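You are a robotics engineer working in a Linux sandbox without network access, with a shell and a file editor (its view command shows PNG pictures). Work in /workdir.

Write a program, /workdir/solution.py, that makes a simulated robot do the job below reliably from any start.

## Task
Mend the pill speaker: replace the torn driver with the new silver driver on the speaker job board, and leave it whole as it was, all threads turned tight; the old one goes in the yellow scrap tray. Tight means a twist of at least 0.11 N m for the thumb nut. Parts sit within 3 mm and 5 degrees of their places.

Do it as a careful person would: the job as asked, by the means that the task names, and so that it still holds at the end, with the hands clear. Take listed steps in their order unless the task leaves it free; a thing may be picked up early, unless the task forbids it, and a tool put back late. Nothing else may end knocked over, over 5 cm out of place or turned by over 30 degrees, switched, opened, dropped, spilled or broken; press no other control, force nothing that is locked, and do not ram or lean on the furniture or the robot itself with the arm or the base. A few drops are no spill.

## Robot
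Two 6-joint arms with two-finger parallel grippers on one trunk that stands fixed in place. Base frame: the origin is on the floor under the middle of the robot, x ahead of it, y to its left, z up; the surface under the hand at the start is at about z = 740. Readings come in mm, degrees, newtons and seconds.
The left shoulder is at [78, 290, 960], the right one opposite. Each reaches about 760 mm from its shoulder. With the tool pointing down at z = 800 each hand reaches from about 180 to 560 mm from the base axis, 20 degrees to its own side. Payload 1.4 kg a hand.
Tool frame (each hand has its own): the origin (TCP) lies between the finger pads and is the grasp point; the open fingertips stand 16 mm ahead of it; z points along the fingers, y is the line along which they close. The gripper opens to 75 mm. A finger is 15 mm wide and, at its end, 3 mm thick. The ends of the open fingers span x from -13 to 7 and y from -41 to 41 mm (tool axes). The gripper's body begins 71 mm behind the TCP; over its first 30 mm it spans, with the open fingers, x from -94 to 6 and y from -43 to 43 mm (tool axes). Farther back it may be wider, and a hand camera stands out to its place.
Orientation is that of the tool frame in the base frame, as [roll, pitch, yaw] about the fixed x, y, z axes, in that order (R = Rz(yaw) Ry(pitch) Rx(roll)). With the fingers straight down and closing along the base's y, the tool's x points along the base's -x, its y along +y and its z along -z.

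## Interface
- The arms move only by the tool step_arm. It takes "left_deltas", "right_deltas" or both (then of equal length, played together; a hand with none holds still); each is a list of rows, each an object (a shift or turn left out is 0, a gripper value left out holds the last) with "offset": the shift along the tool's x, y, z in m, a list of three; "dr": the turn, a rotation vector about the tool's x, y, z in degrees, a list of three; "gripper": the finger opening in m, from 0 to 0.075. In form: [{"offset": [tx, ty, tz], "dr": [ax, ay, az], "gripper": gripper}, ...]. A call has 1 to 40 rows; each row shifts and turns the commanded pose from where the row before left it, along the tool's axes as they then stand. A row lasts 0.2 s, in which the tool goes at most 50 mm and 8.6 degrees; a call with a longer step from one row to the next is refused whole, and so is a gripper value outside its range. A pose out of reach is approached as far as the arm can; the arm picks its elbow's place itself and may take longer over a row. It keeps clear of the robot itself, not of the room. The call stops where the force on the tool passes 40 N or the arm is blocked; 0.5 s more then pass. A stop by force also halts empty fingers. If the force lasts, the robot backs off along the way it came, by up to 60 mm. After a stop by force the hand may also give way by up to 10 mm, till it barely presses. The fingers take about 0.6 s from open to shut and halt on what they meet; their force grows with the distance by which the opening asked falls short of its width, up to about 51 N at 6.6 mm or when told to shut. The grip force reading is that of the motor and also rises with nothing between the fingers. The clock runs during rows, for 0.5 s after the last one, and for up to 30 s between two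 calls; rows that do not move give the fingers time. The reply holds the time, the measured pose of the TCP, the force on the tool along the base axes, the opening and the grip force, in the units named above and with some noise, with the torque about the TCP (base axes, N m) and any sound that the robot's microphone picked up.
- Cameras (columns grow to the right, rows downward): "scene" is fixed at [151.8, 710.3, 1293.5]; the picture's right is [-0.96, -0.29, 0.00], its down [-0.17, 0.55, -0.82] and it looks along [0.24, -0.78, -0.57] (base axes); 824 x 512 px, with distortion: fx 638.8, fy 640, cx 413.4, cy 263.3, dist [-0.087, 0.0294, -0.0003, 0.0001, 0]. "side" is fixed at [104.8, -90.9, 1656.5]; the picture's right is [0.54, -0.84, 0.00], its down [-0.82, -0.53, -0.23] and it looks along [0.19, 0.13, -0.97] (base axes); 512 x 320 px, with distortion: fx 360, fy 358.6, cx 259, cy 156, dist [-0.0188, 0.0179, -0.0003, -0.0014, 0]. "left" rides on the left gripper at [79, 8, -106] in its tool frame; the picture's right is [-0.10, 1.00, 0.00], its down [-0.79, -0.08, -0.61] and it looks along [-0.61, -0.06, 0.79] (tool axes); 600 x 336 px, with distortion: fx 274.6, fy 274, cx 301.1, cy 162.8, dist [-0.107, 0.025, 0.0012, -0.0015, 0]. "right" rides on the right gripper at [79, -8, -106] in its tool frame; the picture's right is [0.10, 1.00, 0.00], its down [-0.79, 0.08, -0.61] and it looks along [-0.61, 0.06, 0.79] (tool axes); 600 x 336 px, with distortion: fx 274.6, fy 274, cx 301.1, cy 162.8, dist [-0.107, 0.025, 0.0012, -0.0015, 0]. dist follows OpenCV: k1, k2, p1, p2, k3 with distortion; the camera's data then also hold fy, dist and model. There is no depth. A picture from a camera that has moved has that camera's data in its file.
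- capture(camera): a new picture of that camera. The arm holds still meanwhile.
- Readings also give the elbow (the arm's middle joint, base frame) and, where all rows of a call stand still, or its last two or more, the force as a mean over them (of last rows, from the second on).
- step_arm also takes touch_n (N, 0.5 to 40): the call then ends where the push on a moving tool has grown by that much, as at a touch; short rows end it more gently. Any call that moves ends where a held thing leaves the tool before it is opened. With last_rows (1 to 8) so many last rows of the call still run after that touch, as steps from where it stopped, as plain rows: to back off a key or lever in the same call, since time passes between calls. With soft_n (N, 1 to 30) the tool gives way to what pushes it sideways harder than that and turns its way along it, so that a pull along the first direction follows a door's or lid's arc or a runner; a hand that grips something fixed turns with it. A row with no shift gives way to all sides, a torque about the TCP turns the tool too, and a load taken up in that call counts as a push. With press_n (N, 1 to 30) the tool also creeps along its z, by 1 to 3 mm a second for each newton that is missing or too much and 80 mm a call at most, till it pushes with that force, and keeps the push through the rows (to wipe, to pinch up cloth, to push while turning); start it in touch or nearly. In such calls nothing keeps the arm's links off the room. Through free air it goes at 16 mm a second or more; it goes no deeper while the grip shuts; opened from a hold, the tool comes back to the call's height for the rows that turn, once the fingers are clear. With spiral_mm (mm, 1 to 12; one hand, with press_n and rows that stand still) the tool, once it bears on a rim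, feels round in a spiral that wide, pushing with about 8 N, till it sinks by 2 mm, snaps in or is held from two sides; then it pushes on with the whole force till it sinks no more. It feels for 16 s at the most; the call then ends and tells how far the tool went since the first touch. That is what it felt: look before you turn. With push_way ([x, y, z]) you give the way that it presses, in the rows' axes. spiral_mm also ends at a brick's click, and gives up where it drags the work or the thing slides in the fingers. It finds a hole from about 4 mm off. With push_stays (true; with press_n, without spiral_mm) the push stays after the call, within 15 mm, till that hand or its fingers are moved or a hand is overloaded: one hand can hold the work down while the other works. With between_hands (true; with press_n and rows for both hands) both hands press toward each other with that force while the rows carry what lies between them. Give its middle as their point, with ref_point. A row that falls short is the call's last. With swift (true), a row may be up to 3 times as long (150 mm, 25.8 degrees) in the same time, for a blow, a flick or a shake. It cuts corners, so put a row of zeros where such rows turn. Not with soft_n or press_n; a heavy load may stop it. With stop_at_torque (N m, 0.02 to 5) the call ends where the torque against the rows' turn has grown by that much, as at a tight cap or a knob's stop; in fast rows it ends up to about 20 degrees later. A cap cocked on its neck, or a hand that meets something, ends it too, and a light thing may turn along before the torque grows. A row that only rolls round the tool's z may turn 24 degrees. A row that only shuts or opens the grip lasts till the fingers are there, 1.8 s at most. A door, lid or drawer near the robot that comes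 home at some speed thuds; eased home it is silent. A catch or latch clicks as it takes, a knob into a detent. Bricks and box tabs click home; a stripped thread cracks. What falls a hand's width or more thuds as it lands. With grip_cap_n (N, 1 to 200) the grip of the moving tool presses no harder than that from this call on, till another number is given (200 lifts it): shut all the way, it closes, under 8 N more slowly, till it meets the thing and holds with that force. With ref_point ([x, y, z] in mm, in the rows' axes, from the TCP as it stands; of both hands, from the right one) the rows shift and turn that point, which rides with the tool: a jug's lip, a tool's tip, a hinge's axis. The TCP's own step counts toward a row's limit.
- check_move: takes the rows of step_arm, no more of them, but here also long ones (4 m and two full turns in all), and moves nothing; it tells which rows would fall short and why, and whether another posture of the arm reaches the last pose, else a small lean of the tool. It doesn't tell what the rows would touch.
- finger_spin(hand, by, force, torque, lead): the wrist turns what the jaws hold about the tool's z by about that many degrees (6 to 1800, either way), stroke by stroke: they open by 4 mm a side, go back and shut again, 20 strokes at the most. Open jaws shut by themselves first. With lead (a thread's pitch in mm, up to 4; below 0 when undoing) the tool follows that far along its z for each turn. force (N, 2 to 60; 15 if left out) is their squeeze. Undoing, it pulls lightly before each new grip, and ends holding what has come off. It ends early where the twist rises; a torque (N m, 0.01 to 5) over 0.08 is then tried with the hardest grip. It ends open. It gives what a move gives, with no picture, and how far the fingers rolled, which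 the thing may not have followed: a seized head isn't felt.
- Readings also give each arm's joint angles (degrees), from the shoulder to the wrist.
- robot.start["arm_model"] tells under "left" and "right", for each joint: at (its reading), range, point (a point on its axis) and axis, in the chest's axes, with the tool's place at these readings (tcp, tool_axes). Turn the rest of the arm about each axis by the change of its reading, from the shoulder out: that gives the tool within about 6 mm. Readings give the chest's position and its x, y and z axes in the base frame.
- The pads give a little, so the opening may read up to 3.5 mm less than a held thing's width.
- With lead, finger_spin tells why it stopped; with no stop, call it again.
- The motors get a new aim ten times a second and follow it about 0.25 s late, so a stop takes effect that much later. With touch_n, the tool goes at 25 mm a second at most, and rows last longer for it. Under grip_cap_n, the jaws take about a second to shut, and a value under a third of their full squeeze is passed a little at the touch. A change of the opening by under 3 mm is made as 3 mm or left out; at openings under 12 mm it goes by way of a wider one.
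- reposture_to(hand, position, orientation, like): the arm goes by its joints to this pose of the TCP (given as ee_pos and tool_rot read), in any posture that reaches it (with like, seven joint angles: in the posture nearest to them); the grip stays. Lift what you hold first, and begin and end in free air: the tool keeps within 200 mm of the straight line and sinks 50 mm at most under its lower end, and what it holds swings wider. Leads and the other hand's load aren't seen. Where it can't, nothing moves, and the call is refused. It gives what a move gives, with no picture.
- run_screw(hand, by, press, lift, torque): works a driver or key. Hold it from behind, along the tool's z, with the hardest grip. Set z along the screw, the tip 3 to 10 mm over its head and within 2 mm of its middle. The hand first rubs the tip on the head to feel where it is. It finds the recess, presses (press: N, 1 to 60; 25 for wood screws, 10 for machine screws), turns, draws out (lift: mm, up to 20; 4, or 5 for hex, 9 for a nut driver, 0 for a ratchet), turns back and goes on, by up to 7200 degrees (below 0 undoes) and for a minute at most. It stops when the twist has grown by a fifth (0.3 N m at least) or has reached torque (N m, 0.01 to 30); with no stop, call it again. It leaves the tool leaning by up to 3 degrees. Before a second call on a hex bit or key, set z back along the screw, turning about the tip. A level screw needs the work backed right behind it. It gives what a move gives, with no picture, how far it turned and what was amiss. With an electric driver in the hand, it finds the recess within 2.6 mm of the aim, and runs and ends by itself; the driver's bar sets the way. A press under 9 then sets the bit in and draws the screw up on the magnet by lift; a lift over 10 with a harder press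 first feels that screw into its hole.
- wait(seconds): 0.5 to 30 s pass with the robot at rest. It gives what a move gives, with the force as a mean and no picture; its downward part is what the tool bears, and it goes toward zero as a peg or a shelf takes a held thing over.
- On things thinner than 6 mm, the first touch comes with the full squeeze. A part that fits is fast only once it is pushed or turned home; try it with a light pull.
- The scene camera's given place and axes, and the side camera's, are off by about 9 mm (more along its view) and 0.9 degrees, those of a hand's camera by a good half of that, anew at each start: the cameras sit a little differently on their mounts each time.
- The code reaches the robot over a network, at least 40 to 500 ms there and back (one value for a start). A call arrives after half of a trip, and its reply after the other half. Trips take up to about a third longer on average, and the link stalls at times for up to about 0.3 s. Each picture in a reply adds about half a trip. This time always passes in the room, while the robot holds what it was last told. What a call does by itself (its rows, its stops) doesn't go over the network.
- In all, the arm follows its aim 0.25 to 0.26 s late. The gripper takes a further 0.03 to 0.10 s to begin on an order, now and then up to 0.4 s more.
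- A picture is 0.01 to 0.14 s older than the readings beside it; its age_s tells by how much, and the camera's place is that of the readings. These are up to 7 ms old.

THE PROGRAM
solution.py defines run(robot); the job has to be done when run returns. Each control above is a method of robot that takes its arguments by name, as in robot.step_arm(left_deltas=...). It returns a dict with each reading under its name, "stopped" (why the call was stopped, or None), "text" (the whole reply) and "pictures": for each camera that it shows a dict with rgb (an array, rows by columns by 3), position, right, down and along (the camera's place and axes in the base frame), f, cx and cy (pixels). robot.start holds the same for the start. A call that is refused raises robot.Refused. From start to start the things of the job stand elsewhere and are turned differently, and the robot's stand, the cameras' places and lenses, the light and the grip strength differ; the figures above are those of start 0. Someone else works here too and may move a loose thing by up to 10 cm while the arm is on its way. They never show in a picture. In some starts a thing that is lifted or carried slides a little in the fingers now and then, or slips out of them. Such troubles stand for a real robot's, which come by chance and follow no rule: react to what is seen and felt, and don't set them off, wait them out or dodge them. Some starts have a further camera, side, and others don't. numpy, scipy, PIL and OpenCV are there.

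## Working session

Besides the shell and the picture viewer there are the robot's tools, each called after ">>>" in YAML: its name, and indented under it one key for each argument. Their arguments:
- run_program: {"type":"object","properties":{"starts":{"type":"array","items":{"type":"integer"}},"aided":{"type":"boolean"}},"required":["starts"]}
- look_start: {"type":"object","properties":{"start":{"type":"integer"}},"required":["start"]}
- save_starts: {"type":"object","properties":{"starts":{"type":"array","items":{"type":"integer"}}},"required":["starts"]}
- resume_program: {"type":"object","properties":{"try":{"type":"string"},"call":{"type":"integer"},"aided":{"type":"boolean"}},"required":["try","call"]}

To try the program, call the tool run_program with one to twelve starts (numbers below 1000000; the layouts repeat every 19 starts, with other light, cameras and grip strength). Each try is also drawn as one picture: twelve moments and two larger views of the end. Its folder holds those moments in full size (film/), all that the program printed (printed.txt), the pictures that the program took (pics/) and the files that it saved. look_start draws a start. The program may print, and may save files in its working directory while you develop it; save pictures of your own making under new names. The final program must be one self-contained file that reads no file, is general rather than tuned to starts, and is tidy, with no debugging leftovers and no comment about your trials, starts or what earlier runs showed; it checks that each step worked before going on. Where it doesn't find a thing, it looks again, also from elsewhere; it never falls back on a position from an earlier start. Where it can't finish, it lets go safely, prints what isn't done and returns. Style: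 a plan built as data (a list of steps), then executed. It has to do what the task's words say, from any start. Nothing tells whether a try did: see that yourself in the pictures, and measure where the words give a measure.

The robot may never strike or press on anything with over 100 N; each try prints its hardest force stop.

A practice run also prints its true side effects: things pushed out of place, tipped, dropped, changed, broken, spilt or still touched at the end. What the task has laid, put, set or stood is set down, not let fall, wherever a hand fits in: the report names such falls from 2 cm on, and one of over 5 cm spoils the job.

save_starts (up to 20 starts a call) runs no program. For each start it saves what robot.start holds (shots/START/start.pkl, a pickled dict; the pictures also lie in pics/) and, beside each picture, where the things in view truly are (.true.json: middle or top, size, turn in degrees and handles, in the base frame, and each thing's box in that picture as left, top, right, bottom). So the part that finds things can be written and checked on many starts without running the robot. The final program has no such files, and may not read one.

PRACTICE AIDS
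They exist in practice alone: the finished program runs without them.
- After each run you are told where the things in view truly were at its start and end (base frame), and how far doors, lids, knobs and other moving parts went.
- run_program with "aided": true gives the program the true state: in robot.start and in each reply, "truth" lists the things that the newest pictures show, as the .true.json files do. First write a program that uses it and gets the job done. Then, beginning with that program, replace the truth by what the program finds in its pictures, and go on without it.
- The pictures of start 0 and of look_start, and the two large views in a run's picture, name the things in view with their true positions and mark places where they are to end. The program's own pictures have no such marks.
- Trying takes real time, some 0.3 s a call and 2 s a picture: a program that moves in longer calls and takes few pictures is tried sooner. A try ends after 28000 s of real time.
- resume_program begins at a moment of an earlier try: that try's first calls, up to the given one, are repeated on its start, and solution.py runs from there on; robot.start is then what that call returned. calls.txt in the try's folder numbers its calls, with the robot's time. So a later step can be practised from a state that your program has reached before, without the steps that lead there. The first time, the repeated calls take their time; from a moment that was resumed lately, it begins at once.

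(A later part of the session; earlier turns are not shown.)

```bash
cd /workdir; cat src/30_arm.py src/40_parts.py src/50_bench.py
```

```text
# ---------------------------------------------------------------- arms

FRICTION = np.array([0.3, 0.85, 0.85, 0.6, 0.65, 0.55])     # degrees a joint trails its aim, as a rule
STIFFNESS = np.radians([80, 80, 80, 10, 10, 10])            # N m per degree
POSTURE = np.array([0, 30, 75, 72, 90, 0.0])
STILL = {"offset": [0, 0, 0]}
PLAY = np.array([0.17, 0.04, 0.02, 0.03, 0.06, 0.03])       # degrees a link trails its motor


def tool_reading(reply, side):
    return pose_of(reply[side + "_ee_pos"],
                   Rotation.from_euler("xyz", reply[side + "_tool_rot"], degrees=True).as_matrix())


def camera_reading(picture):
    axes = np.array([picture["right"], picture["down"], picture["along"]]).T
    return pose_of(picture["position"], Rotation.from_matrix(axes).as_matrix())


class Arm:
    """One arm: its readings, its calibration, and moves that allow for its soft joints."""

    def __init__(self, robot, side):
        start = robot.start
        self.robot, self.side, self.sign = robot, side, 1 if side == "left" else -1
        self.chain = Chain(start["arm_model"][side], pose_of(start["chest position"], np.array(start["chest axes"]).T))
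        self.set_errors(np.zeros((3, 6)))
        self.mount = self.given_mount = inv(tool_reading(start, side)) @ camera_reading(start["pictures"][side])
        self.load, self.droop, self.friction = np.zeros(6), np.zeros(6), FRICTION.copy()
        self.other = self.part = None
        self.unsure = self.learned = self.parked = False
        self.note(start)
        self.aim = self.joints

    def note(self, reply):
        joints = np.array(reply[self.side + "_joint angles"])[Chain.USED]
        self.joints = self.chain.inverse(tool_reading(reply, self.side), joints)[0]
        if reply.get("stopped"):
            self.aim, self.unsure = self.joints, True
        self.width = reply[self.side + "_width"]
        self.twist = reply[self.side + "_moment"][2]

    def call(self, control, **arguments):
        reply = control(**arguments)
        self.note(reply)
        self.other.note(reply)
        return reply

    # -- where the links truly are

    def set_errors(self, errors):
        """Rows, each in units of its likely size: the joints' offsets, their sag, the shift of the arm's base."""
        self.errors = errors
        middle = at(400, 0, 800)
        self.base = middle @ nudged(np.eye(4), errors[2] * [20, 20, 20, 0.5, 0.5, 0.5]) @ inv(middle)

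    def strain(self, joints):
        """How hard the wrist's weight bears on each joint, compared with the usual posture."""
        pose, slope = self.chain.forward(joints)
        lever = pose[..., None, :3, :3] @ np.array([-44, 0, -110.0])
        weight = np.degrees(slope[..., 2, :]) + np.cross(np.swapaxes(slope[..., 3:, :], -1, -2), lever)[..., 2]
        return weight / 100 + [0, 4, 2.6, 0, 0, 0]

    def links(self, joints, strain=None):
        strain = self.strain(joints) if strain is None else strain
        return joints + self.errors[0] * [0.6, 0.7, 0.7, 3, 1.5, 3] + self.errors[1] * strain * 0.3

    def trail(self):
        return PLAY * np.clip((self.aim - self.joints) / 0.3, -1, 1)

    @property
    def pose(self):
        return self.base @ self.chain.forward(self.links(self.joints) - self.trail())[0]

    def solve(self, poses, start=None):
        """Joint readings at which the tool truly stands at the poses, and the degrees left to the limits."""
        if start is None:
            start = np.broadcast_to(POSTURE, poses.shape[:-2] + (6,)).copy()
            bearing = self.bearing(poses @ [-44, 0, -190, 1])
            start[..., 0] = bearing * self.chain.axes[0, 2]
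            start[..., 5] = wrapped(bearing - heading_of(poses)) * self.chain.axes[0, 2]
        links, miss = self.chain.inverse(inv(self.base) @ poses, start)
        joints = 2 * links - self.links(links)
        joints += links - self.links(joints)
        room = np.minimum(joints - self.chain.low, self.chain.high - joints)
        room[..., 2] -= 15
        return joints, np.where(miss < 0.5, room.min(-1), -90)

    # -- moving

    def bend(self, joints, load):
        """How far the aim must lead the joints for the tool to give a force (N) and a torque (N m)."""
        slope = self.chain.forward(joints)[1]
        return np.einsum("...ij,i->...j", slope, load * np.r_[[np.degrees(1e-3)] * 3, 1, 1, 1]) / STIFFNESS

    def rows(self, aims, grip=None, swift=False):
        """Rows for step_arm that take the aim through these joint values."""
        rows, poses = [], self.chain.forward(np.vstack([self.aim, aims]))[0]
        for before, after in zip(poses, poses[1:]):
            whole = gap(before, after)
            parts = int(max(norm(whole[:3]) / 48, norm(whole[3:]) / 8.3) / (3 if swift else 1)) + 1
            for part in range(parts):
                axes = nudged(before, whole * part / parts)[:3, :3]
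                rows.append({"offset": (whole[:3] @ axes / parts / 1000).tolist(),
                             "dr": (whole[3:] @ axes / parts).tolist()})
        if grip is not None:
            rows[0]["gripper"] = grip / 1000
        self.aim, self.parked = aims[-1], False
        return rows

    def lead(self, poses):
        """Aims that take the tool through the poses, ahead of its friction and its load."""
        joints, room = self.solve(np.array(poses))
        if room[0] < -60:
            joints[0], room[0] = self.joints, 0
        met = np.nonzero(room > -60)[0]
        if room[-1] < -5 or np.diff(met).max() > 8:
            raise Trouble(f"the {self.side} arm can't reach {poses[-1][:3, 3].round()}")
        joints = np.array([np.interp(np.arange(len(poses)), met, column[met]) for column in joints.T]).T
        way, ways, reached = np.clip((self.aim - self.joints - self.droop) / self.friction, -1, 1), [], joints[0]
        for target in joints[1:]:
            moves = abs(target - reached) > 0.04
            way, reached = np.where(moves, np.sign(target - reached), way), np.where(moves, target, reached)
            ways.append(way)
        self.way = np.where(abs(joints[-1] - joints[max(-3, -len(joints))]) > 0.4, way, 0)
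        aims = joints + np.array(ways[:1] + ways) * (self.friction + PLAY) + self.droop + self.bend(joints, self.load)
        return np.clip(aims, self.chain.low + 0.5, self.chain.high - 0.5)

    def bearing(self, point):
        way = np.asarray(point)[..., :2] - self.chain.points[0, :2]
        return np.degrees(np.arctan2(way[..., 1], way[..., 0]))

    def line(self, start, end, speed):
        """Poses after start up to end, so many mm apart, turning the way that the wrist can."""
        first, last = (self.bearing(pose[:3, 3]) + wrapped(heading_of(pose) - self.bearing(pose[:3, 3]))
                       for pose in (start, end))
        rest = gap(start, nudged(end, np.r_[0, 0, 0, 0, 0, first - last]))
        count = int(max(norm(rest[:3]) / speed, (norm(rest[3:]) + abs(last - first)) / min(7, speed / 3))) + 1
        return [nudged(nudged(start, rest * share), np.r_[0, 0, 0, 0, 0, (last - first) * share])
                for share in np.arange(1, count + 1) / count]

    def path(self, goals, speed):
        poses = [self.pose]
        for goal in goals:
            poses += self.line(poses[-1], goal, speed)
        return self.lead(poses)

    def send(self, rows, rest=1, **options):
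        rows = rows + [STILL] * rest
        for first in range(0, len(rows), 40):
            reply = self.call(self.robot.step_arm, **{self.side + "_deltas": rows[first:first + 40]}, **options)
            if reply["stopped"]:
                if "stop_at_torque" in options and "torque" in reply["stopped"]:
                    return True
                raise Trouble(f"the {self.side} arm {reply['stopped'].split(';')[0]}")
        return False

    def reset(self):
        """Tell the arm to stand where it is, so that its aim is known again."""
        pose = self.chain.forward(self.joints)[0]
        joints = self.joints
        self.call(self.robot.reposture_to, hand=self.side, position=pose[:3, 3].tolist(),
                  orientation=Rotation.from_matrix(pose[:3, :3]).as_euler("xyz", degrees=True).tolist(),
                  like=np.insert(joints, 2, 0).tolist())
        self.aim, self.unsure = joints, False

    def move(self, *goals, speed=35, grip=None, rest=1, free=True):
        """Go through the goals; in free air, learn from the end how far the joints trail."""
        self.send(self.rows(self.path(goals, speed), grip), rest)
        if free and rest:
            surprise = np.clip(self.lag() - self.way * self.friction, -0.5, 0.5)
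            self.droop = self.droop + 0.12 * surprise * abs(self.way)
            self.friction = np.maximum(0.1, self.friction + 0.12 * surprise * self.way)

    def lag(self):
        """How far friction keeps the joints from their aim, with the tool in free air."""
        lag = self.aim - self.joints - self.droop - self.bend(self.joints, self.load)
        if (abs(lag) - self.friction).max() > 2:
            self.reset()
            raise Trouble(f"the {self.side} arm is held back")
        return lag

    def approach(self, goal, tolerance):
        """Come down onto a pose, with every joint running in, and again with a trim till it is met."""
        target, above = self.solve(np.array([goal, raised(goal, 12)]))[0]
        way = np.where(target - above < -0.2, -1, 1)
        run = way * np.maximum(abs(target - above), [0.6, 0.6, 0.6, 1, 1, 1])
        middle, ahead, trim = target + self.droop + self.bend(target, self.load), way * (self.friction + PLAY), 0
        for attempt in range(6):
            back = middle - run - ahead
            self.send(self.rows(np.array([(self.aim + back) / 2, back, back]
                                         + [middle + ahead + trim - run * share for share in (0.75, 0.5, 0.25, 0)])))
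            self.lag()
            miss = gap(goal, self.pose)
            if max(norm(miss[:2]), abs(miss[2]) / 3, 1.5 * norm(miss[3:])) < tolerance * (1 + attempt / 8):
                break
            trim = np.clip(trim + (1 if attempt == 0 else 0.6) * (target - self.joints + self.trail()), -1, 1)

    def onward(self, drop, speed=3):
        """Go on straight down, keeping each joint's lead."""
        start = self.pose
        joints = self.solve(np.array([start] + self.line(start, raised(start, -drop), speed)))[0]
        self.send(self.rows(self.aim + joints[1:] - joints[0]))

    def pushing(self, joints, force):
        """Rows that make the tool, held at these joints, push upward with a force (downward below 0)."""
        aim = joints + self.droop + self.bend(joints, np.array([0, 0, force, 0, 0, 0.0]))
        return self.rows(self.aim + np.outer([0.25, 0.5, 0.75, 1], aim - self.aim))

    def grip(self, width, force=200):
        self.send([{"gripper": width / 1000}], rest=0, grip_cap_n=force)

    # -- looking

    def look(self):
        """A picture of the hand's camera, with the gripper masked out."""
        picture = self.robot.capture(camera=self.side)["pictures"][self.side]
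        self.joints = self.chain.inverse(camera_reading(picture) @ inv(self.given_mount), self.joints)[0]
        tool = self.pose
        view = View(picture, tool @ self.mount)
        view.tool, view.joints, view.trail, view.arm = tool, self.joints, self.trail(), self.side
        outline = np.vstack([FINGER, [[5, 0, -50], [5, 30, -62], [-55, 25, -62]]]) + [0, self.width / 2, 0]
        for side in (1, -1):
            view.hide(placed(tool, outline[:7] * [1, side, 1]))
            view.hide(placed(tool, outline[[0, 1, 6, 7, 8, 9, 10]] * [1, side, 1]))
        view.free[258:, 100:500] = 0
        return view


# ---------------------------------------------------------------- the parts
# A part's frame has its origin in the middle of its underside, and x along its length.

GRILLE_TOP = BOARD + 60
STUD_X, DRIVER_X, STUD_TOP = 92.8, 47.8, 54.7
DARK, PALE = np.ones(3) / 3, -np.ones(3) / 3
BRASS, BLUE, GREEN = np.array([-0.6, -0.2, 0.8]), np.array([1, 0, -1.0]), np.array([1, -1, 0.0])

HOLES, STUDS = (DRIVER_X, -DRIVER_X), (STUD_X, -STUD_X)

NUT_EDGES = [Edge(np.vstack([disc(10.2, 0), disc(10.2, 10)]), BRASS)]
DRIVER_EDGES = [Edge(np.vstack([disc(19, 23), disc(18.3, 24.3), disc(16.7, 25)]), DARK), Edge(slab(46, 46, 4.5, 23))] + [
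    Edge(disc(1.7, 23, x, y), DARK) for x in (-18, 18) for y in (-18, 18)]
GASKET_EDGES = [Edge(np.vstack([slab(212, 50, 25, 0), slab(212, 50, 25, 5)]), BLUE)] + [
    Edge(disc(19.8, z, x), -BLUE, side) for x in HOLES for z, side in ((0, -1), (5, 1))]
PLATE_EDGES = [Edge(slab(212, 50, 25, 4)), Edge(slab(212, 50, 25, 0), None, 1), Edge(slab(30, 12, 0.5, 13))] + [
    Edge(disc(19.8, z, x), None, side) for x in HOLES for z, side in ((0, -1), (4, 0))] + [Edge(disc(3, 4, x)) for x in STUDS]
UNDER_PLATE_EDGES = [Edge(slab(212, 50, 25, 35.7), BLUE, 1)] + [Edge(disc(19.8, 35.7, x), -BLUE, -1) for x in HOLES]
TRAY_EDGES = [Edge(np.vstack([slab(100, 85, 8, 0), slab(100, 85, 8, 20)]), BRASS)]
CIRCUIT_EDGES = [Edge(slab(34, 38.5, 0.5, 27.3), GREEN)]


def shifted(edges, pose):
    return [Edge(placed(pose, edge.solid), edge.colour, edge.side) for edge in edges]


def stud_edges(low, colour):
    return [Edge(np.vstack([disc(2.5, low, x), disc(2.5, STUD_TOP - 1.2, x), disc(1.4, STUD_TOP, x)]), colour)
            for x in STUDS]


class Part:
    """A thing of the job: its shape, how it is gripped, and where it is now."""

    def __init__(self, name, size, edges=None, across=0, tips=0, headings=(), back=0, force=30, weight=0.0,
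                 seat=None, entry=0):
        self.name, self.size, self.edges, self.weight = name, size, edges, weight
        self.across, self.force = across, force     # the width that the fingers grip, and how hard
        self.tips, self.headings, self.back = tips, headings, back      # where the fingertips go, and which ways round
        self.seat, self.entry = seat, entry         # its place in the housing, and the height at which it is free of it
        self.seated = seat is not None
        self.pose = self.held = self.spot = None    # when loose; in the tool frame when held; the spot kept for it
        self.long, self.round = size[0] > 2 * size[1], size[0] < 30
        self.swing = 0 if self.round else 45 if size[0] == size[1] else 90     # a wider turn shows nothing new
        self.opening, self.hover = min(75, across + 22), max(40, size[2] - tips + 18)
        self.rise = 0.0                             # how far up its thread a nut is

    def grasp(self, heading, lean=0):
        return at(yaw=heading) @ hand_at(-self.back, 0, self.tips + 4 + lean / 12, 0, lean) @ at(z=-12)

    def hull(self):
        length, width, height = self.size
        radius = width / 2 if self.long or self.round else 4
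        return np.vstack([slab(length, width, radius, 0), slab(length, width, radius, height)])

    def spine(self):
        """Points and a radius, whose circles cover the ground that the part takes."""
        length, width, _ = self.size
        along = np.linspace(-1, 1, 7) * (length - width) / 2 if self.long else [0]
        return np.outer(along, [1, 0, 0]), width / 2 if self.long or self.round else 0.65 * width


def make_parts():
    along, across, square = (0, 180), (90, 270), (0, 90, 180, 270)
    nut = dict(size=(20.4, 20.4, 10), edges=NUT_EDGES, across=20, headings=square, entry=10)
    driver = dict(size=(46, 46, 25), edges=DRIVER_EDGES, across=46, tips=16, headings=square, weight=0.5, entry=16)
    parts = [
        Part("speaker", (230, 58, 60), None, 58, 3, along, force=60, weight=6),
        Part("grille", (230, 58, 38), None, 58, 12, along, back=20, force=60, weight=1, seat=at(z=22), entry=24),
        Part("first nut", seat=at(STUD_X, 0, 45), **nut),
        Part("second nut", seat=at(-STUD_X, 0, 45), **nut),
        Part("plate", (212, 50, 13), PLATE_EDGES, 30, 5, across, weight=0.5, seat=at(z=40.7), entry=14),
        Part("gasket", (212, 50, 5), GASKET_EDGES, 50, -0.5, along, seat=at(z=35.7), entry=19),
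        Part("good driver", seat=at(-DRIVER_X, 0, 12.6), **driver),
        Part("torn driver", seat=at(DRIVER_X, 0, 12.6), **driver),
        Part("new driver", **driver),
        Part("tray", (100, 85, 20), TRAY_EDGES)]
    return {part.name: part for part in parts}


# ---------------------------------------------------------------- the bench, and moving over it

SHELF_X, SHELF_TOP = 182, 846       # the robot's own base plate stands out over the bench
HOME = (270, 320, 960)
EASY = 20                           # so many mm or joint degrees to spare are enough


def placed_all(poses, points):
    return points @ np.swapaxes(poses[..., :3, :3], -1, -2) + poses[..., None, :3, 3]


def hand_points(opening):
    """The corners of the fingers, the gripper's body, its camera and the wrist, in the tool frame."""
    finger = np.array([[6, 3, 16], [-6, 3, 16], [5, 8, -12], [-25, 7, -6], [-49, 12, -32], [5, 22, -47]])
    side = np.vstack([finger + [0, opening / 2, 0], [[-94, 43, -71], [6, 55, -71], [100, 22, -95], [-44, 40, -190]]])
    return np.vstack([side, side * [1, -1, 1], [[0, 0, 16], [-49, 0, -32]]])


def beside(points, block):
    """How far points are from a block (pose, half length and width, top), seen from above."""
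    pose, half, _ = block
    return norm((abs((points[..., :2] - pose[:2, 3]) @ pose[:2, :2]) - half).clip(0), axis=-1)


class Bench:
    """The two arms, and what is known of the things before them."""

    def __init__(self, robot):
        self.robot = robot
        self.left, self.right = self.arms = Arm(robot, "left"), Arm(robot, "right")
        self.left.other, self.right.other = self.right, self.left
        self.parts, self.clutter = make_parts(), []
        self.speaker, self.grille, self.tray = (self.parts[name] for name in ("speaker", "grille", "tray"))
        self.board = self.worker = self.holder = self.place = self.origin = None
        self.sightings, self.stands = [], []

    def where(self, part):
        if part.held is not None:
            return next(arm for arm in self.arms if arm.part is part).pose @ part.held
        return self.where(self.speaker) @ part.seat if part.seated else part.pose

    def loose(self):
        return [part for part in self.parts.values() if not part.seated and part.held is None and part.pose is not None]

    def housed(self, part):
        """Whether a part is in or on the housing."""
        spot = placed(inv(self.speaker.pose), self.where(part)[:3, 3])
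        return part is not self.speaker and abs(spot[0]) < 115 and abs(spot[1]) < 29

    def blocks(self, *skip, kept=False):
        """What stands on and round the board; with kept, also the spots kept for parts."""
        things = [(part, part.pose) for part in self.loose()]
        if kept:
            things += [(part, part.spot) for part in self.parts.values() if part.spot is not None]
        return [(at(), (SHELF_X, 600), SHELF_TOP)] + self.clutter + [
            (pose, np.array(part.size[:2]) / 2, pose[2, 3] + part.size[2]) for part, pose in things if part not in skip]

    @staticmethod
    def room(points, blocks):
        """The least clearance of each set of points; being above a block counts threefold."""
        return np.min([np.maximum(beside(points, block), 3 * (points[..., 2] - block[2])).min(-1)
                       for block in blocks], 0)

    def reach(self, arm, tools, blocks, opening=75, hover=0):
        """What a hand has to spare at each tool pose: in its joints, round it, and for its camera's sight."""
        other = (at(HOME[0], -arm.sign * HOME[1]), (110, 80), 2000)
        ease = np.minimum(EASY, 2 * (placed_all(tools, arm.given_mount[None, :3, 3])[:, 0, 0] - SHELF_X + 12))
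        ease[abs(wrapped(heading_of(tools) - arm.bearing(tools[:, :3, 3]))) > 125] = -90
        for measure in (lambda poses: self.room(placed_all(poses, hand_points(opening)), blocks + [other]),
                        lambda poses: arm.solve(poses)[1], lambda poses: arm.solve(raised(poses, hover))[1] + 6):
            good = ease >= 0
            if good.any():
                ease[good] = np.minimum(ease[good], measure(tools[good]))
        return np.where(ease > 0, ease, -90)

    def travel(self, arm, goal, grip=None):
        """Take a hand to a pose, with the other one out of the way."""
        if arm.other.part is None:
            self.park(arm.other)
        self.cross(arm, goal, grip)

    def cross(self, arm, goal, grip=None):
        """Go to a pose over all that is in the way; what is carried stays as low as it can."""
        part, body = arm.part, hand_points(75)
        speed, margin = (45, 30) if part is None else (20, 12)
        if part is not None:
            length, width, _ = part.size
            under = [[x, y, 0] for x in np.linspace(-length / 2, length / 2, 7) for y in (-width / 2, width / 2)]
            body = np.vstack([body, placed(part.held, under)])
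        poses = np.array([arm.pose] + arm.line(arm.pose, goal, speed))
        points = placed_all(poses, body)
        floor = np.full(points.shape[:2], BOARD + (-4 if part is self.speaker else 18))
        for block in self.blocks():
            floor = np.where(beside(points, block) < 20, np.maximum(floor, block[2]), floor)
        lifts = ndi.maximum_filter1d((floor + margin - points[..., 2]).max(1).clip(0), 3)
        arm.move(*raised(poses, lifts), goal, speed=speed * 1.2, grip=grip)
        if arm.unsure:
            arm.reset()
            arm.move(goal, speed=speed)

    def park(self, arm):
        if not arm.parked:
            self.cross(arm, hand_at(HOME[0], arm.sign * HOME[1], HOME[2]))
            arm.parked = True

    def together(self, rows):
        """Play rows, given by arm, on both arms at once."""
        length = max(len(part) for part in rows.values()) + 2
        reply = self.left.call(self.robot.step_arm, **{arm.side + "_deltas": part + [STILL] * (length - len(part))
                                                       for arm, part in rows.items()})
        if reply["stopped"]:
            raise Trouble(f"the arms {reply['stopped'].split(';')[0]}")
```

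```bash
cd /workdir; cat src/52_eyes.py src/55_plan.py
```

```text
# ---------------------------------------------------------------- looking

OVERVIEWS = ((265, 300, 0, -5), (370, 300, 0, 0), (360, 130, 0, 5), (265, 110, 0, -5), (290, 30, -50, 15))


def viewpoint(target, heading, lean, distance):
    """The tool pose whose camera sees the target above the fingers, from that distance."""
    pose = hand_at(heading=heading, lean=lean)
    return at(*(np.asarray(target) - pose[:3, :3] @ ([79, 0, -106] + distance * np.array([-0.37, 0, 0.93])))) @ pose


def dark_patches(colours):
    grey = np.nan_to_num(colours[..., 0], nan=-1)
    return (ndi.grey_closing(grey, 45) - grey > 0.3) & (abs(colours[..., 1]) < 0.2) & (abs(colours[..., 2]) < 0.06)


class Eyes(Bench):
    """Calibration, and finding things in the pictures of the hands' cameras."""

    def learn_camera(self, arm):
        """Find where the camera sits on its hand, from the fingers' outlines against the room."""
        for attempt in range(3):
            shots = []
            for width in (35, 75):
                views = []
                for k in (0, 1) if width == 35 else (1, 0):
                    arm.move(hand_at(360, arm.sign * (220 + 40 * k), 1080 + 20 * k,
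                                     arm.sign * (5 + 10 * k - 20 * attempt), 62 + 6 * k + 8 * attempt),
                             speed=45, grip=width, rest=3)
                    views.append(arm.look())
                views[0].log = np.maximum(views[0].log, views[1].log)
                shots.append((views[0], arm.width))
            mount, agree = fit_mount(shots, arm.mount)
            if agree > 0.75:
                arm.mount = mount
                return
        raise Trouble(f"the {arm.side} camera doesn't show its fingers clearly")

    def calibrate(self):
        """Fit the joints' errors of both arms and the speaker's places to all sightings of the grille."""
        groups = [(arm, [np.array(column) for column in zip(*[s[1:] for s in self.sightings if s[0] == arm.side])])
                  for arm in self.arms]
        groups = [(arm, columns, arm.strain(columns[0])) for arm, columns in groups if columns]
        count = 18 * len(groups)

        def misses(values):
            x, y, yaw = values[count:].reshape(-1, 3).T
            result, tops = [values[:count]], at(x, y, GRILLE_TOP, yaw)
            for (arm, columns, strain), errors in zip(groups, values[:count].reshape(-1, 3, 6)):
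                joints, trail, stand, seen, weight = columns
                arm.set_errors(errors)
                tools = arm.base @ arm.chain.forward(arm.links(joints, strain) - trail)[0]
                result.append((weight @ gap(seen, inv(tools @ arm.mount) @ tops[stand])[..., None]).ravel())
                result.append((tools - arm.chain.forward(joints)[0])[:, :3, 3].mean(0) / 7)
            return np.concatenate(result)

        start = np.concatenate([arm.errors.ravel() for arm, _, _ in groups] + self.stands)
        values = least_squares(misses, start, loss="soft_l1", f_scale=3, x_scale="jac", max_nfev=20).x
        misses(values)
        self.stands = list(values[count:].reshape(-1, 3))
        x, y, yaw = self.stands[-1]
        self.speaker.pose = at(x, y, BOARD, yaw)

    def sight(self, arm):
        """Look at the grille on the speaker, and take what is seen into the calibration."""
        view = arm.look()
        found = sight_grille(view, levelled(self.speaker.pose, GRILLE_TOP))
        if found is None:
            return False
        top, weight = found
        known = sum(s[0] == arm.side for s in self.sightings) >= 3
        if not self.stands or norm(top[:2, 3] - self.stands[-1][:2]) > (4 if known else 45):
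            self.stands.append(np.r_[top[:2, 3], yaw_of(top)])
        self.sightings.append((arm.side, view.joints, view.trail, len(self.stands) - 1, inv(view.pose) @ top, weight))
        self.calibrate()
        return True

    def vantage(self, arm, target, heading, lean=0, distance=190):
        """Go where the camera sees a point, leaning more if need be; returns whether the arm could."""
        poses = np.array([viewpoint(target, heading, lean + more, distance) for more in (0, 12, 24, 36)])
        poses = raised(poses, (GRILLE_TOP + 45 - poses[:, 2, 3]).clip(0))
        good = self.reach(arm, poses, self.blocks()) > 6
        if good.any():
            self.travel(arm, poses[good.argmax()], grip=75)
        return good.any()

    def learn_arm(self, arm):
        """Look at the grille from several sides."""
        seen = 0
        for swing, lean, distance, along in ((0, 10, 190, 0), (-50, 0, 170, 25), (-80, 15, 190, -25), (-30, 26, 170, 0),
                                             (25, -5, 170, -25), (80, 0, 175, 20), (55, 22, 200, 0)):
            top = self.speaker.pose @ at(z=GRILLE_TOP - BOARD)
            target = placed(top, [along, 0, 0])
            heading = arm.bearing(target) + arm.sign * swing
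            if abs(wrapped(heading - yaw_of(top), 180)) < 45:
                target = placed(at(*top[:3, 3], heading), [-35, 0, 0])
            seen += self.vantage(arm, target, heading, lean, distance) and self.sight(arm)
        if seen < 2 or sum(s[0] == arm.side for s in self.sightings) < 3:
            raise Trouble(f"the {arm.side} camera doesn't find the grille")
        arm.learned = True

    def overview(self, arm, height=0):
        views = []
        for x, y, heading, lean in OVERVIEWS:
            self.travel(arm, hand_at(x, arm.sign * y, 955 + height, arm.sign * heading, lean), grip=75)
            views.append(arm.look())
        return views

    def nearest(self, pose, arms):
        return sorted(arms, key=lambda arm: norm(pose[:2, 3] - arm.chain.points[0, :2]))

    def find_speaker(self):
        """Find the long dark thing with the grille's holes, and calibrate the arm that is nearer to it."""
        for scout in self.arms:
            for pose, length, _ in blobs(dark_patches(fused(self.overview(scout), 35)), 8000, 9)[:2]:
                arm, self.speaker.pose = self.nearest(pose, self.arms)[0], pose
                if length > 150 and any(self.vantage(arm, raised(pose, 60)[:3, 3], arm.bearing(pose[:3, 3]) + swing, 10, 220)
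                                        and self.sight(arm) for swing in (0, 40, -40)):
                    return self.learn_arm(arm)
        raise Trouble("the speaker isn't to be found")

    def survey(self):
        """Find the board, the tray, the new driver and whatever else stands on the board."""
        views = [view for arm in self.arms if arm.learned for view in self.overview(arm)]
        new = self.parts["new driver"]
        for part in self.loose():
            if part is not self.tray:
                for view in views:
                    view.hide(placed(part.pose, part.hull()), 3)
        colours = fused(views)
        bright, warm, green = np.moveaxis(colours, -1, 0)
        found = blobs((abs(warm) < 0.2) & (abs(green) < 0.06) & (bright < 0.6), 50000, 5)
        if not found or not (600 < found[0][1] < 700 and 230 < found[0][2] < 360):
            raise Trouble("the job board isn't to be found")
        pose, length, width = found[0]
        self.board = pose @ at(yaw=-90), np.array([width, length]) / 2
        inner = self.inside(map_points()) > 9
        self.clutter = [(self.board[0] @ at(x, y), half, BOARD + 35) for x, y, half in (
            (width / 2 + 118, 0, (100, 600)), (0, length / 2 + 118, (400, 100)), (0, -length / 2 - 118, (400, 100)))]
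        yellow = ndi.binary_dilation(warm > 0.85, iterations=3)
        for pose, length, width in blobs(((abs(warm) > 0.25) | (abs(green) > 0.08)) & inner & ~yellow, 1500, 5):
            self.clutter.append((pose, (length / 2, width / 2), BOARD + 18))
        self.locate(views, self.tray, blobs((warm > 0.85) & inner, 3000))
        if new.pose is None:
            self.locate(views, new, [blob for blob in blobs(dark_patches(fused(views, 22)) & inner, 350) if blob[1] < 80])

    def inside(self, points):
        """How far points are inside the board's rim."""
        pose, half = self.board
        return (half - abs((points[..., :2] - pose[:2, 3]) @ pose[:2, :2])).min(-1)

    def locate(self, views, part, patches):
        """Find a part's shape at one of some patches of the map, in the pictures that show most of it."""
        for guess, _, _ in patches[:4]:
            guess = levelled(guess, BOARD)
            corners = placed(guess, part.hull())
            for view in sorted(views, key=lambda view: norm(view.pose[:3, 3] - guess[:3, 3])
                               / (view.shows(view.pixels(corners)).mean() + 0.01) ** 3)[:3]:
                pose = self.match(view, part, seek_shape(view, guess, part.edges, 25, part.swing)[0])
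                if pose is not None:
                    part.pose = levelled(pose, BOARD)
                    return
        raise Trouble(f"the {part.name} isn't to be found")

    def edges(self, part):
        """What shows of a part; of the open speaker, with the parts that are in it now."""
        if part is not self.speaker:
            return part.edges
        inside = {name: shifted(part.edges, part.seat) for name, part in self.parts.items() if part.seated and part.edges}
        if "plate" in inside:
            return inside["plate"] + UNDER_PLATE_EDGES + ([] if len(inside) > 4 else stud_edges(45, None))
        if "gasket" in inside:
            return inside["gasket"] + stud_edges(41, PALE)
        return sum(inside.values(), CIRCUIT_EDGES + stud_edges(37, PALE))

    def shows_holes(self, part):
        return part is self.grille or part is self.speaker and self.grille.seated

    def match(self, view, part, guess, spread=(3, 3, 1.5, 0.4, 0.4, 1.5), span=12, drops=(0,)):
        """The part's pose in a picture, close to a guess or so many mm under it, or None."""
        if self.shows_holes(part):
            top = at(z=part.size[2])
            found = sight_grille(view, guess @ top)
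            return None if found is None else found[0] @ inv(top)
        edges = self.edges(part)
        pose, _ = max((seek_shape(view, raised(guess, -drop), edges, span, min(5, part.swing)) for drop in drops),
                      key=lambda found: found[1])
        pose, agree = fit_shape(view, pose, edges, spread, 5 if len(drops) > 1 else 3)
        return pose if agree > 0.4 else None

    def see(self, view, part):
        """Take a part's place from a picture, which must show it about where it was."""
        pose = self.match(view, part, part.pose)
        if pose is None or norm(gap(part.pose, pose)[:2]) > 20:
            raise Trouble(f"the {part.name} isn't where it was")
        part.pose = pose

    def search(self, part):
        """Look for a part from several sides, round the place where it was last."""
        last = part.pose
        for arm in self.nearest(last, [arm for arm in self.arms if arm.learned]):
            for swing, ahead in ((0, 0), (50, -70), (-50, -70), (0, 70), (90, -40), (-90, -40)):
                heading = arm.bearing(last[:3, 3]) + swing
                target = placed(at(*last[:2, 3], BOARD + part.size[2], heading), [ahead - 25, 0, 0])
                if not self.vantage(arm, target, heading, 0, 230):
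                    continue
                view, guess = arm.look(), levelled(last, BOARD)
                for other in self.parts.values():
                    alike = other.size == part.size or self.shows_holes(other) and self.shows_holes(part)
                    if alike and other is not part and not (other is self.grille and other.seated):
                        view.hide(placed(self.where(other), other.hull()), 5)
                if not self.shows_holes(part):
                    guess = seek_shape(view, guess, self.edges(part), 130, part.swing)[0]
                pose = self.match(view, part, guess)
                if pose is not None:
                    part.pose = pose
                    return
        raise Trouble(f"the {part.name} isn't to be found")

    def see_held(self, arm, fresh=False):
        """Measure how the hand holds its part; returns the picture, with that part masked out."""
        view, part = arm.look(), arm.part
        pose, tilts = view.tool @ part.held, np.where(abs(part.held[1, :2]) > 0.7, 4, 1.2)
        if part.round:
            spread, span = ((3, 3, 0.3, 0.3, 0.3, 0), 8) if fresh else ((0.4, 0.4, 3, 0.3, 0.3, 0), 0)
        else:
            spread, span = (3, 3, 2, *tilts, 1.5), 8 if fresh else 3
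        if part is not self.speaker and tilt_of(-view.tool) < 20:
            pose = self.match(view, part, pose, spread, span, (0,) if fresh else (0, -3, 3, 6, 9))
            if pose is None:
                raise Trouble(f"the {part.name} has moved in the fingers")
            part.held = inv(view.tool) @ pose
        view.hide(placed(pose, part.hull()), 4)
        return view

    def tell_drivers_apart(self):
        """The torn driver has a brown flange, the good one a silver one."""
        arm, drivers = self.worker, [self.parts["good driver"], self.parts["torn driver"]]
        flange = np.array([[x * a, y * b, 23] for x, y in ((20, 13), (13, 20)) for a in (1, -1) for b in (1, -1)])
        middle = placed(self.speaker.pose, [0, 0, 35])
        for heading in wrapped(yaw_of(self.speaker.pose) + 90, 180) + np.array([0, 30, -30, 60, -60]):
            if self.vantage(arm, middle, heading, 0, 170):
                view = arm.look()
                self.see(view, self.speaker)
                spots = view.pixels(np.array([placed(self.where(part), flange) for part in drivers]))
                warmth = np.median(view.sample(view.log, spots) @ BLUE, axis=1)
                if view.shows(spots).all() and abs(warmth[0] - warmth[1]) > 0.1:
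                    if warmth[0] > warmth[1]:
                        drivers[0].seat, drivers[1].seat = drivers[1].seat, drivers[0].seat
                    self.parts["new driver"].seat = drivers[1].seat
                    return
        raise Trouble("the torn driver can't be told from the good one")


# ---------------------------------------------------------------- choosing places, arms and grasps

Way = namedtuple("Way", "ease arm grasp pose")
HOLD, PULL = hand_at(-35, 0, 17, 0, 36), hand_at(35, 0, 51, 180, 45)    # the two hands at the grille, on the speaker


def effort(start, poses):
    """What a carry from a pose to each of some poses costs, in units of ease."""
    return norm(poses[:, :2, 3] - start[:2, 3], axis=1) / 80 + abs(wrapped(yaw_of(poses) - yaw_of(start))) / 60


class Planner(Eyes):
    """Where the speaker is worked on, where its parts wait, and which hand takes them how."""

    def __init__(self, robot):
        super().__init__(robot)
        self.pending = [self.parts[name] for name in ("grille", "gasket", "plate", "torn driver", "new driver",
                                                      "first nut", "second nut")]     # these may yet need a spot

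    def spots(self, part, blocks):
        """The free poses for a part on the board, and the room round each."""
        (pose, half), step = self.board, 15 if part.long else 20
        grid = np.meshgrid(*(np.arange(-size, size, step) for size in half), np.arange(0, 360, 15 if part.long else 30))
        poses, (spine, radius) = pose @ at(grid[0].ravel(), grid[1].ravel(), 0, grid[2].ravel()), part.spine()
        points = placed_all(poses, spine)
        room = np.minimum(self.room(points, blocks) - radius, self.inside(points).min(-1) - radius + 12)
        return poses[room > 4], room[room > 4]

    def ways(self, part, poses, host=None):
        """For each arm and grasp that can hold a part at one of the poses, in a host or on the board: the best."""
        blocks, housed, found = self.blocks(part, host), host is self.speaker, {}
        for arm in [self.worker] if housed else self.arms:
            for heading in part.headings:
                for lean in (0,) if housed else (0, 15, 28):
                    grasp = part.grasp(heading, lean)
                    ease = self.reach(arm, poses @ grasp, blocks, part.opening, part.hover) - lean / 4
                    if housed and "driver" in part.name:
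                        ease[abs(wrapped(heading_of(poses @ grasp) - yaw_of(host.pose), 180)) > 45] = -90
                    if ease.max() > -10:
                        found[arm.side, heading, lean] = Way(ease.max(), arm, grasp, poses[ease.argmax()])
        return found

    def takers(self, part):
        """The ways of taking a part from where it is."""
        if part is self.grille and part.seated:
            _, holder, frame = self.pull()
            return {"pull": Way(EASY, holder.other, inv(self.where(part)) @ frame @ PULL, None)}
        return self.ways(part, self.where(part)[None], self.speaker if self.housed(part) else None)

    def givers(self, part):
        """The ways of bringing a part to where it belongs in the end."""
        if part.name == "torn driver":
            return self.ways(part, self.tray.pose @ at(z=4, yaw=np.arange(0, 360, 30)), self.tray)
        seat = self.parts["torn driver"].seat if part.seat is None else part.seat
        turns = [0] if part.long else np.arange(0, 360, 90)
        return self.ways(part, self.speaker.pose @ seat @ at(yaw=turns), self.speaker)

    def resting_place(self, part, takers, givers):
        """The best spot that one of the takers reaches and one of the givers too, as a way; None if there is none."""
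        blocks = self.blocks(part, kept=True)
        spots, room = self.spots(part, blocks)
        if not (len(spots) and takers and givers):
            return None
        tables = {}
        for key, way in {**takers, **givers}.items():
            tables[key] = self.reach(way.arm, spots @ way.grasp, blocks, part.opening, part.hover)
        there, onward = (np.array([np.minimum(way.ease, tables[key]) for key, way in ways.items()])
                         for ways in (takers, givers))
        ease = np.minimum(room, np.minimum(there.max(0), onward.max(0)))
        best = (ease + (room.clip(0, 45) + there.max(0) + onward.max(0)) / 8 - effort(self.where(part), spots)).argmax()
        way = list(takers.values())[there[:, best].argmax()]
        return way._replace(ease=ease[best], pose=spots[best]) if ease[best] > -10 else None

    @staticmethod
    def direct(takers, givers):
        """The best way that both takes a part and brings it to its place, or None."""
        shared = [way._replace(ease=min(way.ease, takers[key].ease)) for key, way in givers.items() if key in takers]
        return max(shared, key=lambda way: way.ease, default=None)

    def allot(self):
        """Keep a spot for each part that will need one; returns the ease of the tightest."""
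        routes = [(part, self.takers(part), self.givers(part)) for part in self.pending]
        for part in self.pending:
            part.spot = None
        for _ in range(2):
            eases = [EASY]
            for part, takers, givers in routes:
                way = self.direct(takers, givers) if "driver" in part.name else None
                if way is None or way.ease < 6:
                    way = self.resting_place(part, takers, givers)
                    part.spot = None if way is None else way.pose
                    eases.append(-90 if way is None else way.ease if part.long else way.ease + 10)
            if min(eases) >= EASY - 2 or min(eases) < -10:
                break
        return min(eases)

    def pulls(self, places):
        """For either arm as the holder: the ease of drawing the grille off at each place, and the frames for it."""
        blocks = self.blocks(self.speaker)
        for holder in self.arms:
            frames = places @ at(yaw=180 * (places[:, 1, 0] * holder.sign > 0))
            yield np.minimum(self.reach(holder, frames @ HOLD, blocks, hover=62),
                             self.reach(holder.other, frames @ PULL, blocks, hover=50)), holder, frames

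    def pull(self):
        options = [(ease[0], holder, frames[0]) for ease, holder, frames in self.pulls(self.speaker.pose[None])]
        return max(options, key=lambda option: (option[0] > 0) * (30 * (option[1] is self.holder) + option[0]))

    def carries(self, places):
        """For each place, the best way of carrying the speaker there, and its ease."""
        speaker, blocks = self.speaker, self.blocks(self.speaker)
        ways = [way for way in self.takers(speaker).values() if way.arm.learned]
        table = np.array([np.minimum(way.ease, self.reach(way.arm, places @ way.grasp, blocks, hover=speaker.hover))
                          for way in ways] + [np.full(len(places), -90)])
        return [(ways + [None])[index] for index in table.argmax(0)], table.max(0)

    def choose_place(self):
        """Choose the place for the speaker, the arm that works in it, and the spots for its parts."""
        start, blocks = self.speaker.pose, self.blocks(self.speaker)
        places, room = self.spots(self.speaker, blocks)
        near = abs(wrapped(yaw_of(places) - yaw_of(start))) < 70
        places, room = np.vstack([start[None], places[near]]), np.r_[EASY, room[near]]
        costs = effort(start, places) + 3 * (np.arange(len(places)) > 0)
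        room[1:] = np.minimum(room[1:], self.carries(places[1:])[1] + 12)
        studs = placed_all(places, np.array([[x, 0, 63] for x in STUDS])).reshape(-1, 3)
        pulls = [(ease, holder) for ease, holder, _ in self.pulls(places)] if self.grille in self.pending else [(EASY, None)]
        options = []
        for worker in self.arms:
            sweeps = self.reach(worker, hand_at(*studs.T, worker.bearing(studs)), blocks, 36, 47).reshape(-1, 2).min(1)
            for ease, holder in pulls:
                ease = np.minimum(np.minimum(room, sweeps), ease)
                options += [(ease[k] - costs[k], ease[k], k, worker, holder) for k in np.nonzero(ease > 3)[0]]
        tried = []
        for bound, ease, k, self.worker, self.holder in sorted(options, key=lambda option: -option[0]):
            if len(tried) == 14 or tried and bound < max(item[0] for item in tried) + 1:
                break
            if not any(effort(place, places[k:k + 1])[0] < 0.6 and roles == (self.worker, self.holder)
                       for _, place, roles in tried):
                self.speaker.pose = places[k]
                tried.append((min(ease, self.allot()) - costs[k], places[k], (self.worker, self.holder)))
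        if tried:
            score, self.speaker.pose, (self.worker, self.holder) = max(tried, key=lambda item: item[0])
            self.allot()
        place, self.speaker.pose = self.speaker.pose, start
        if not tried or score < -30:
            raise Trouble("there is no room to work on the speaker")
        return place
```

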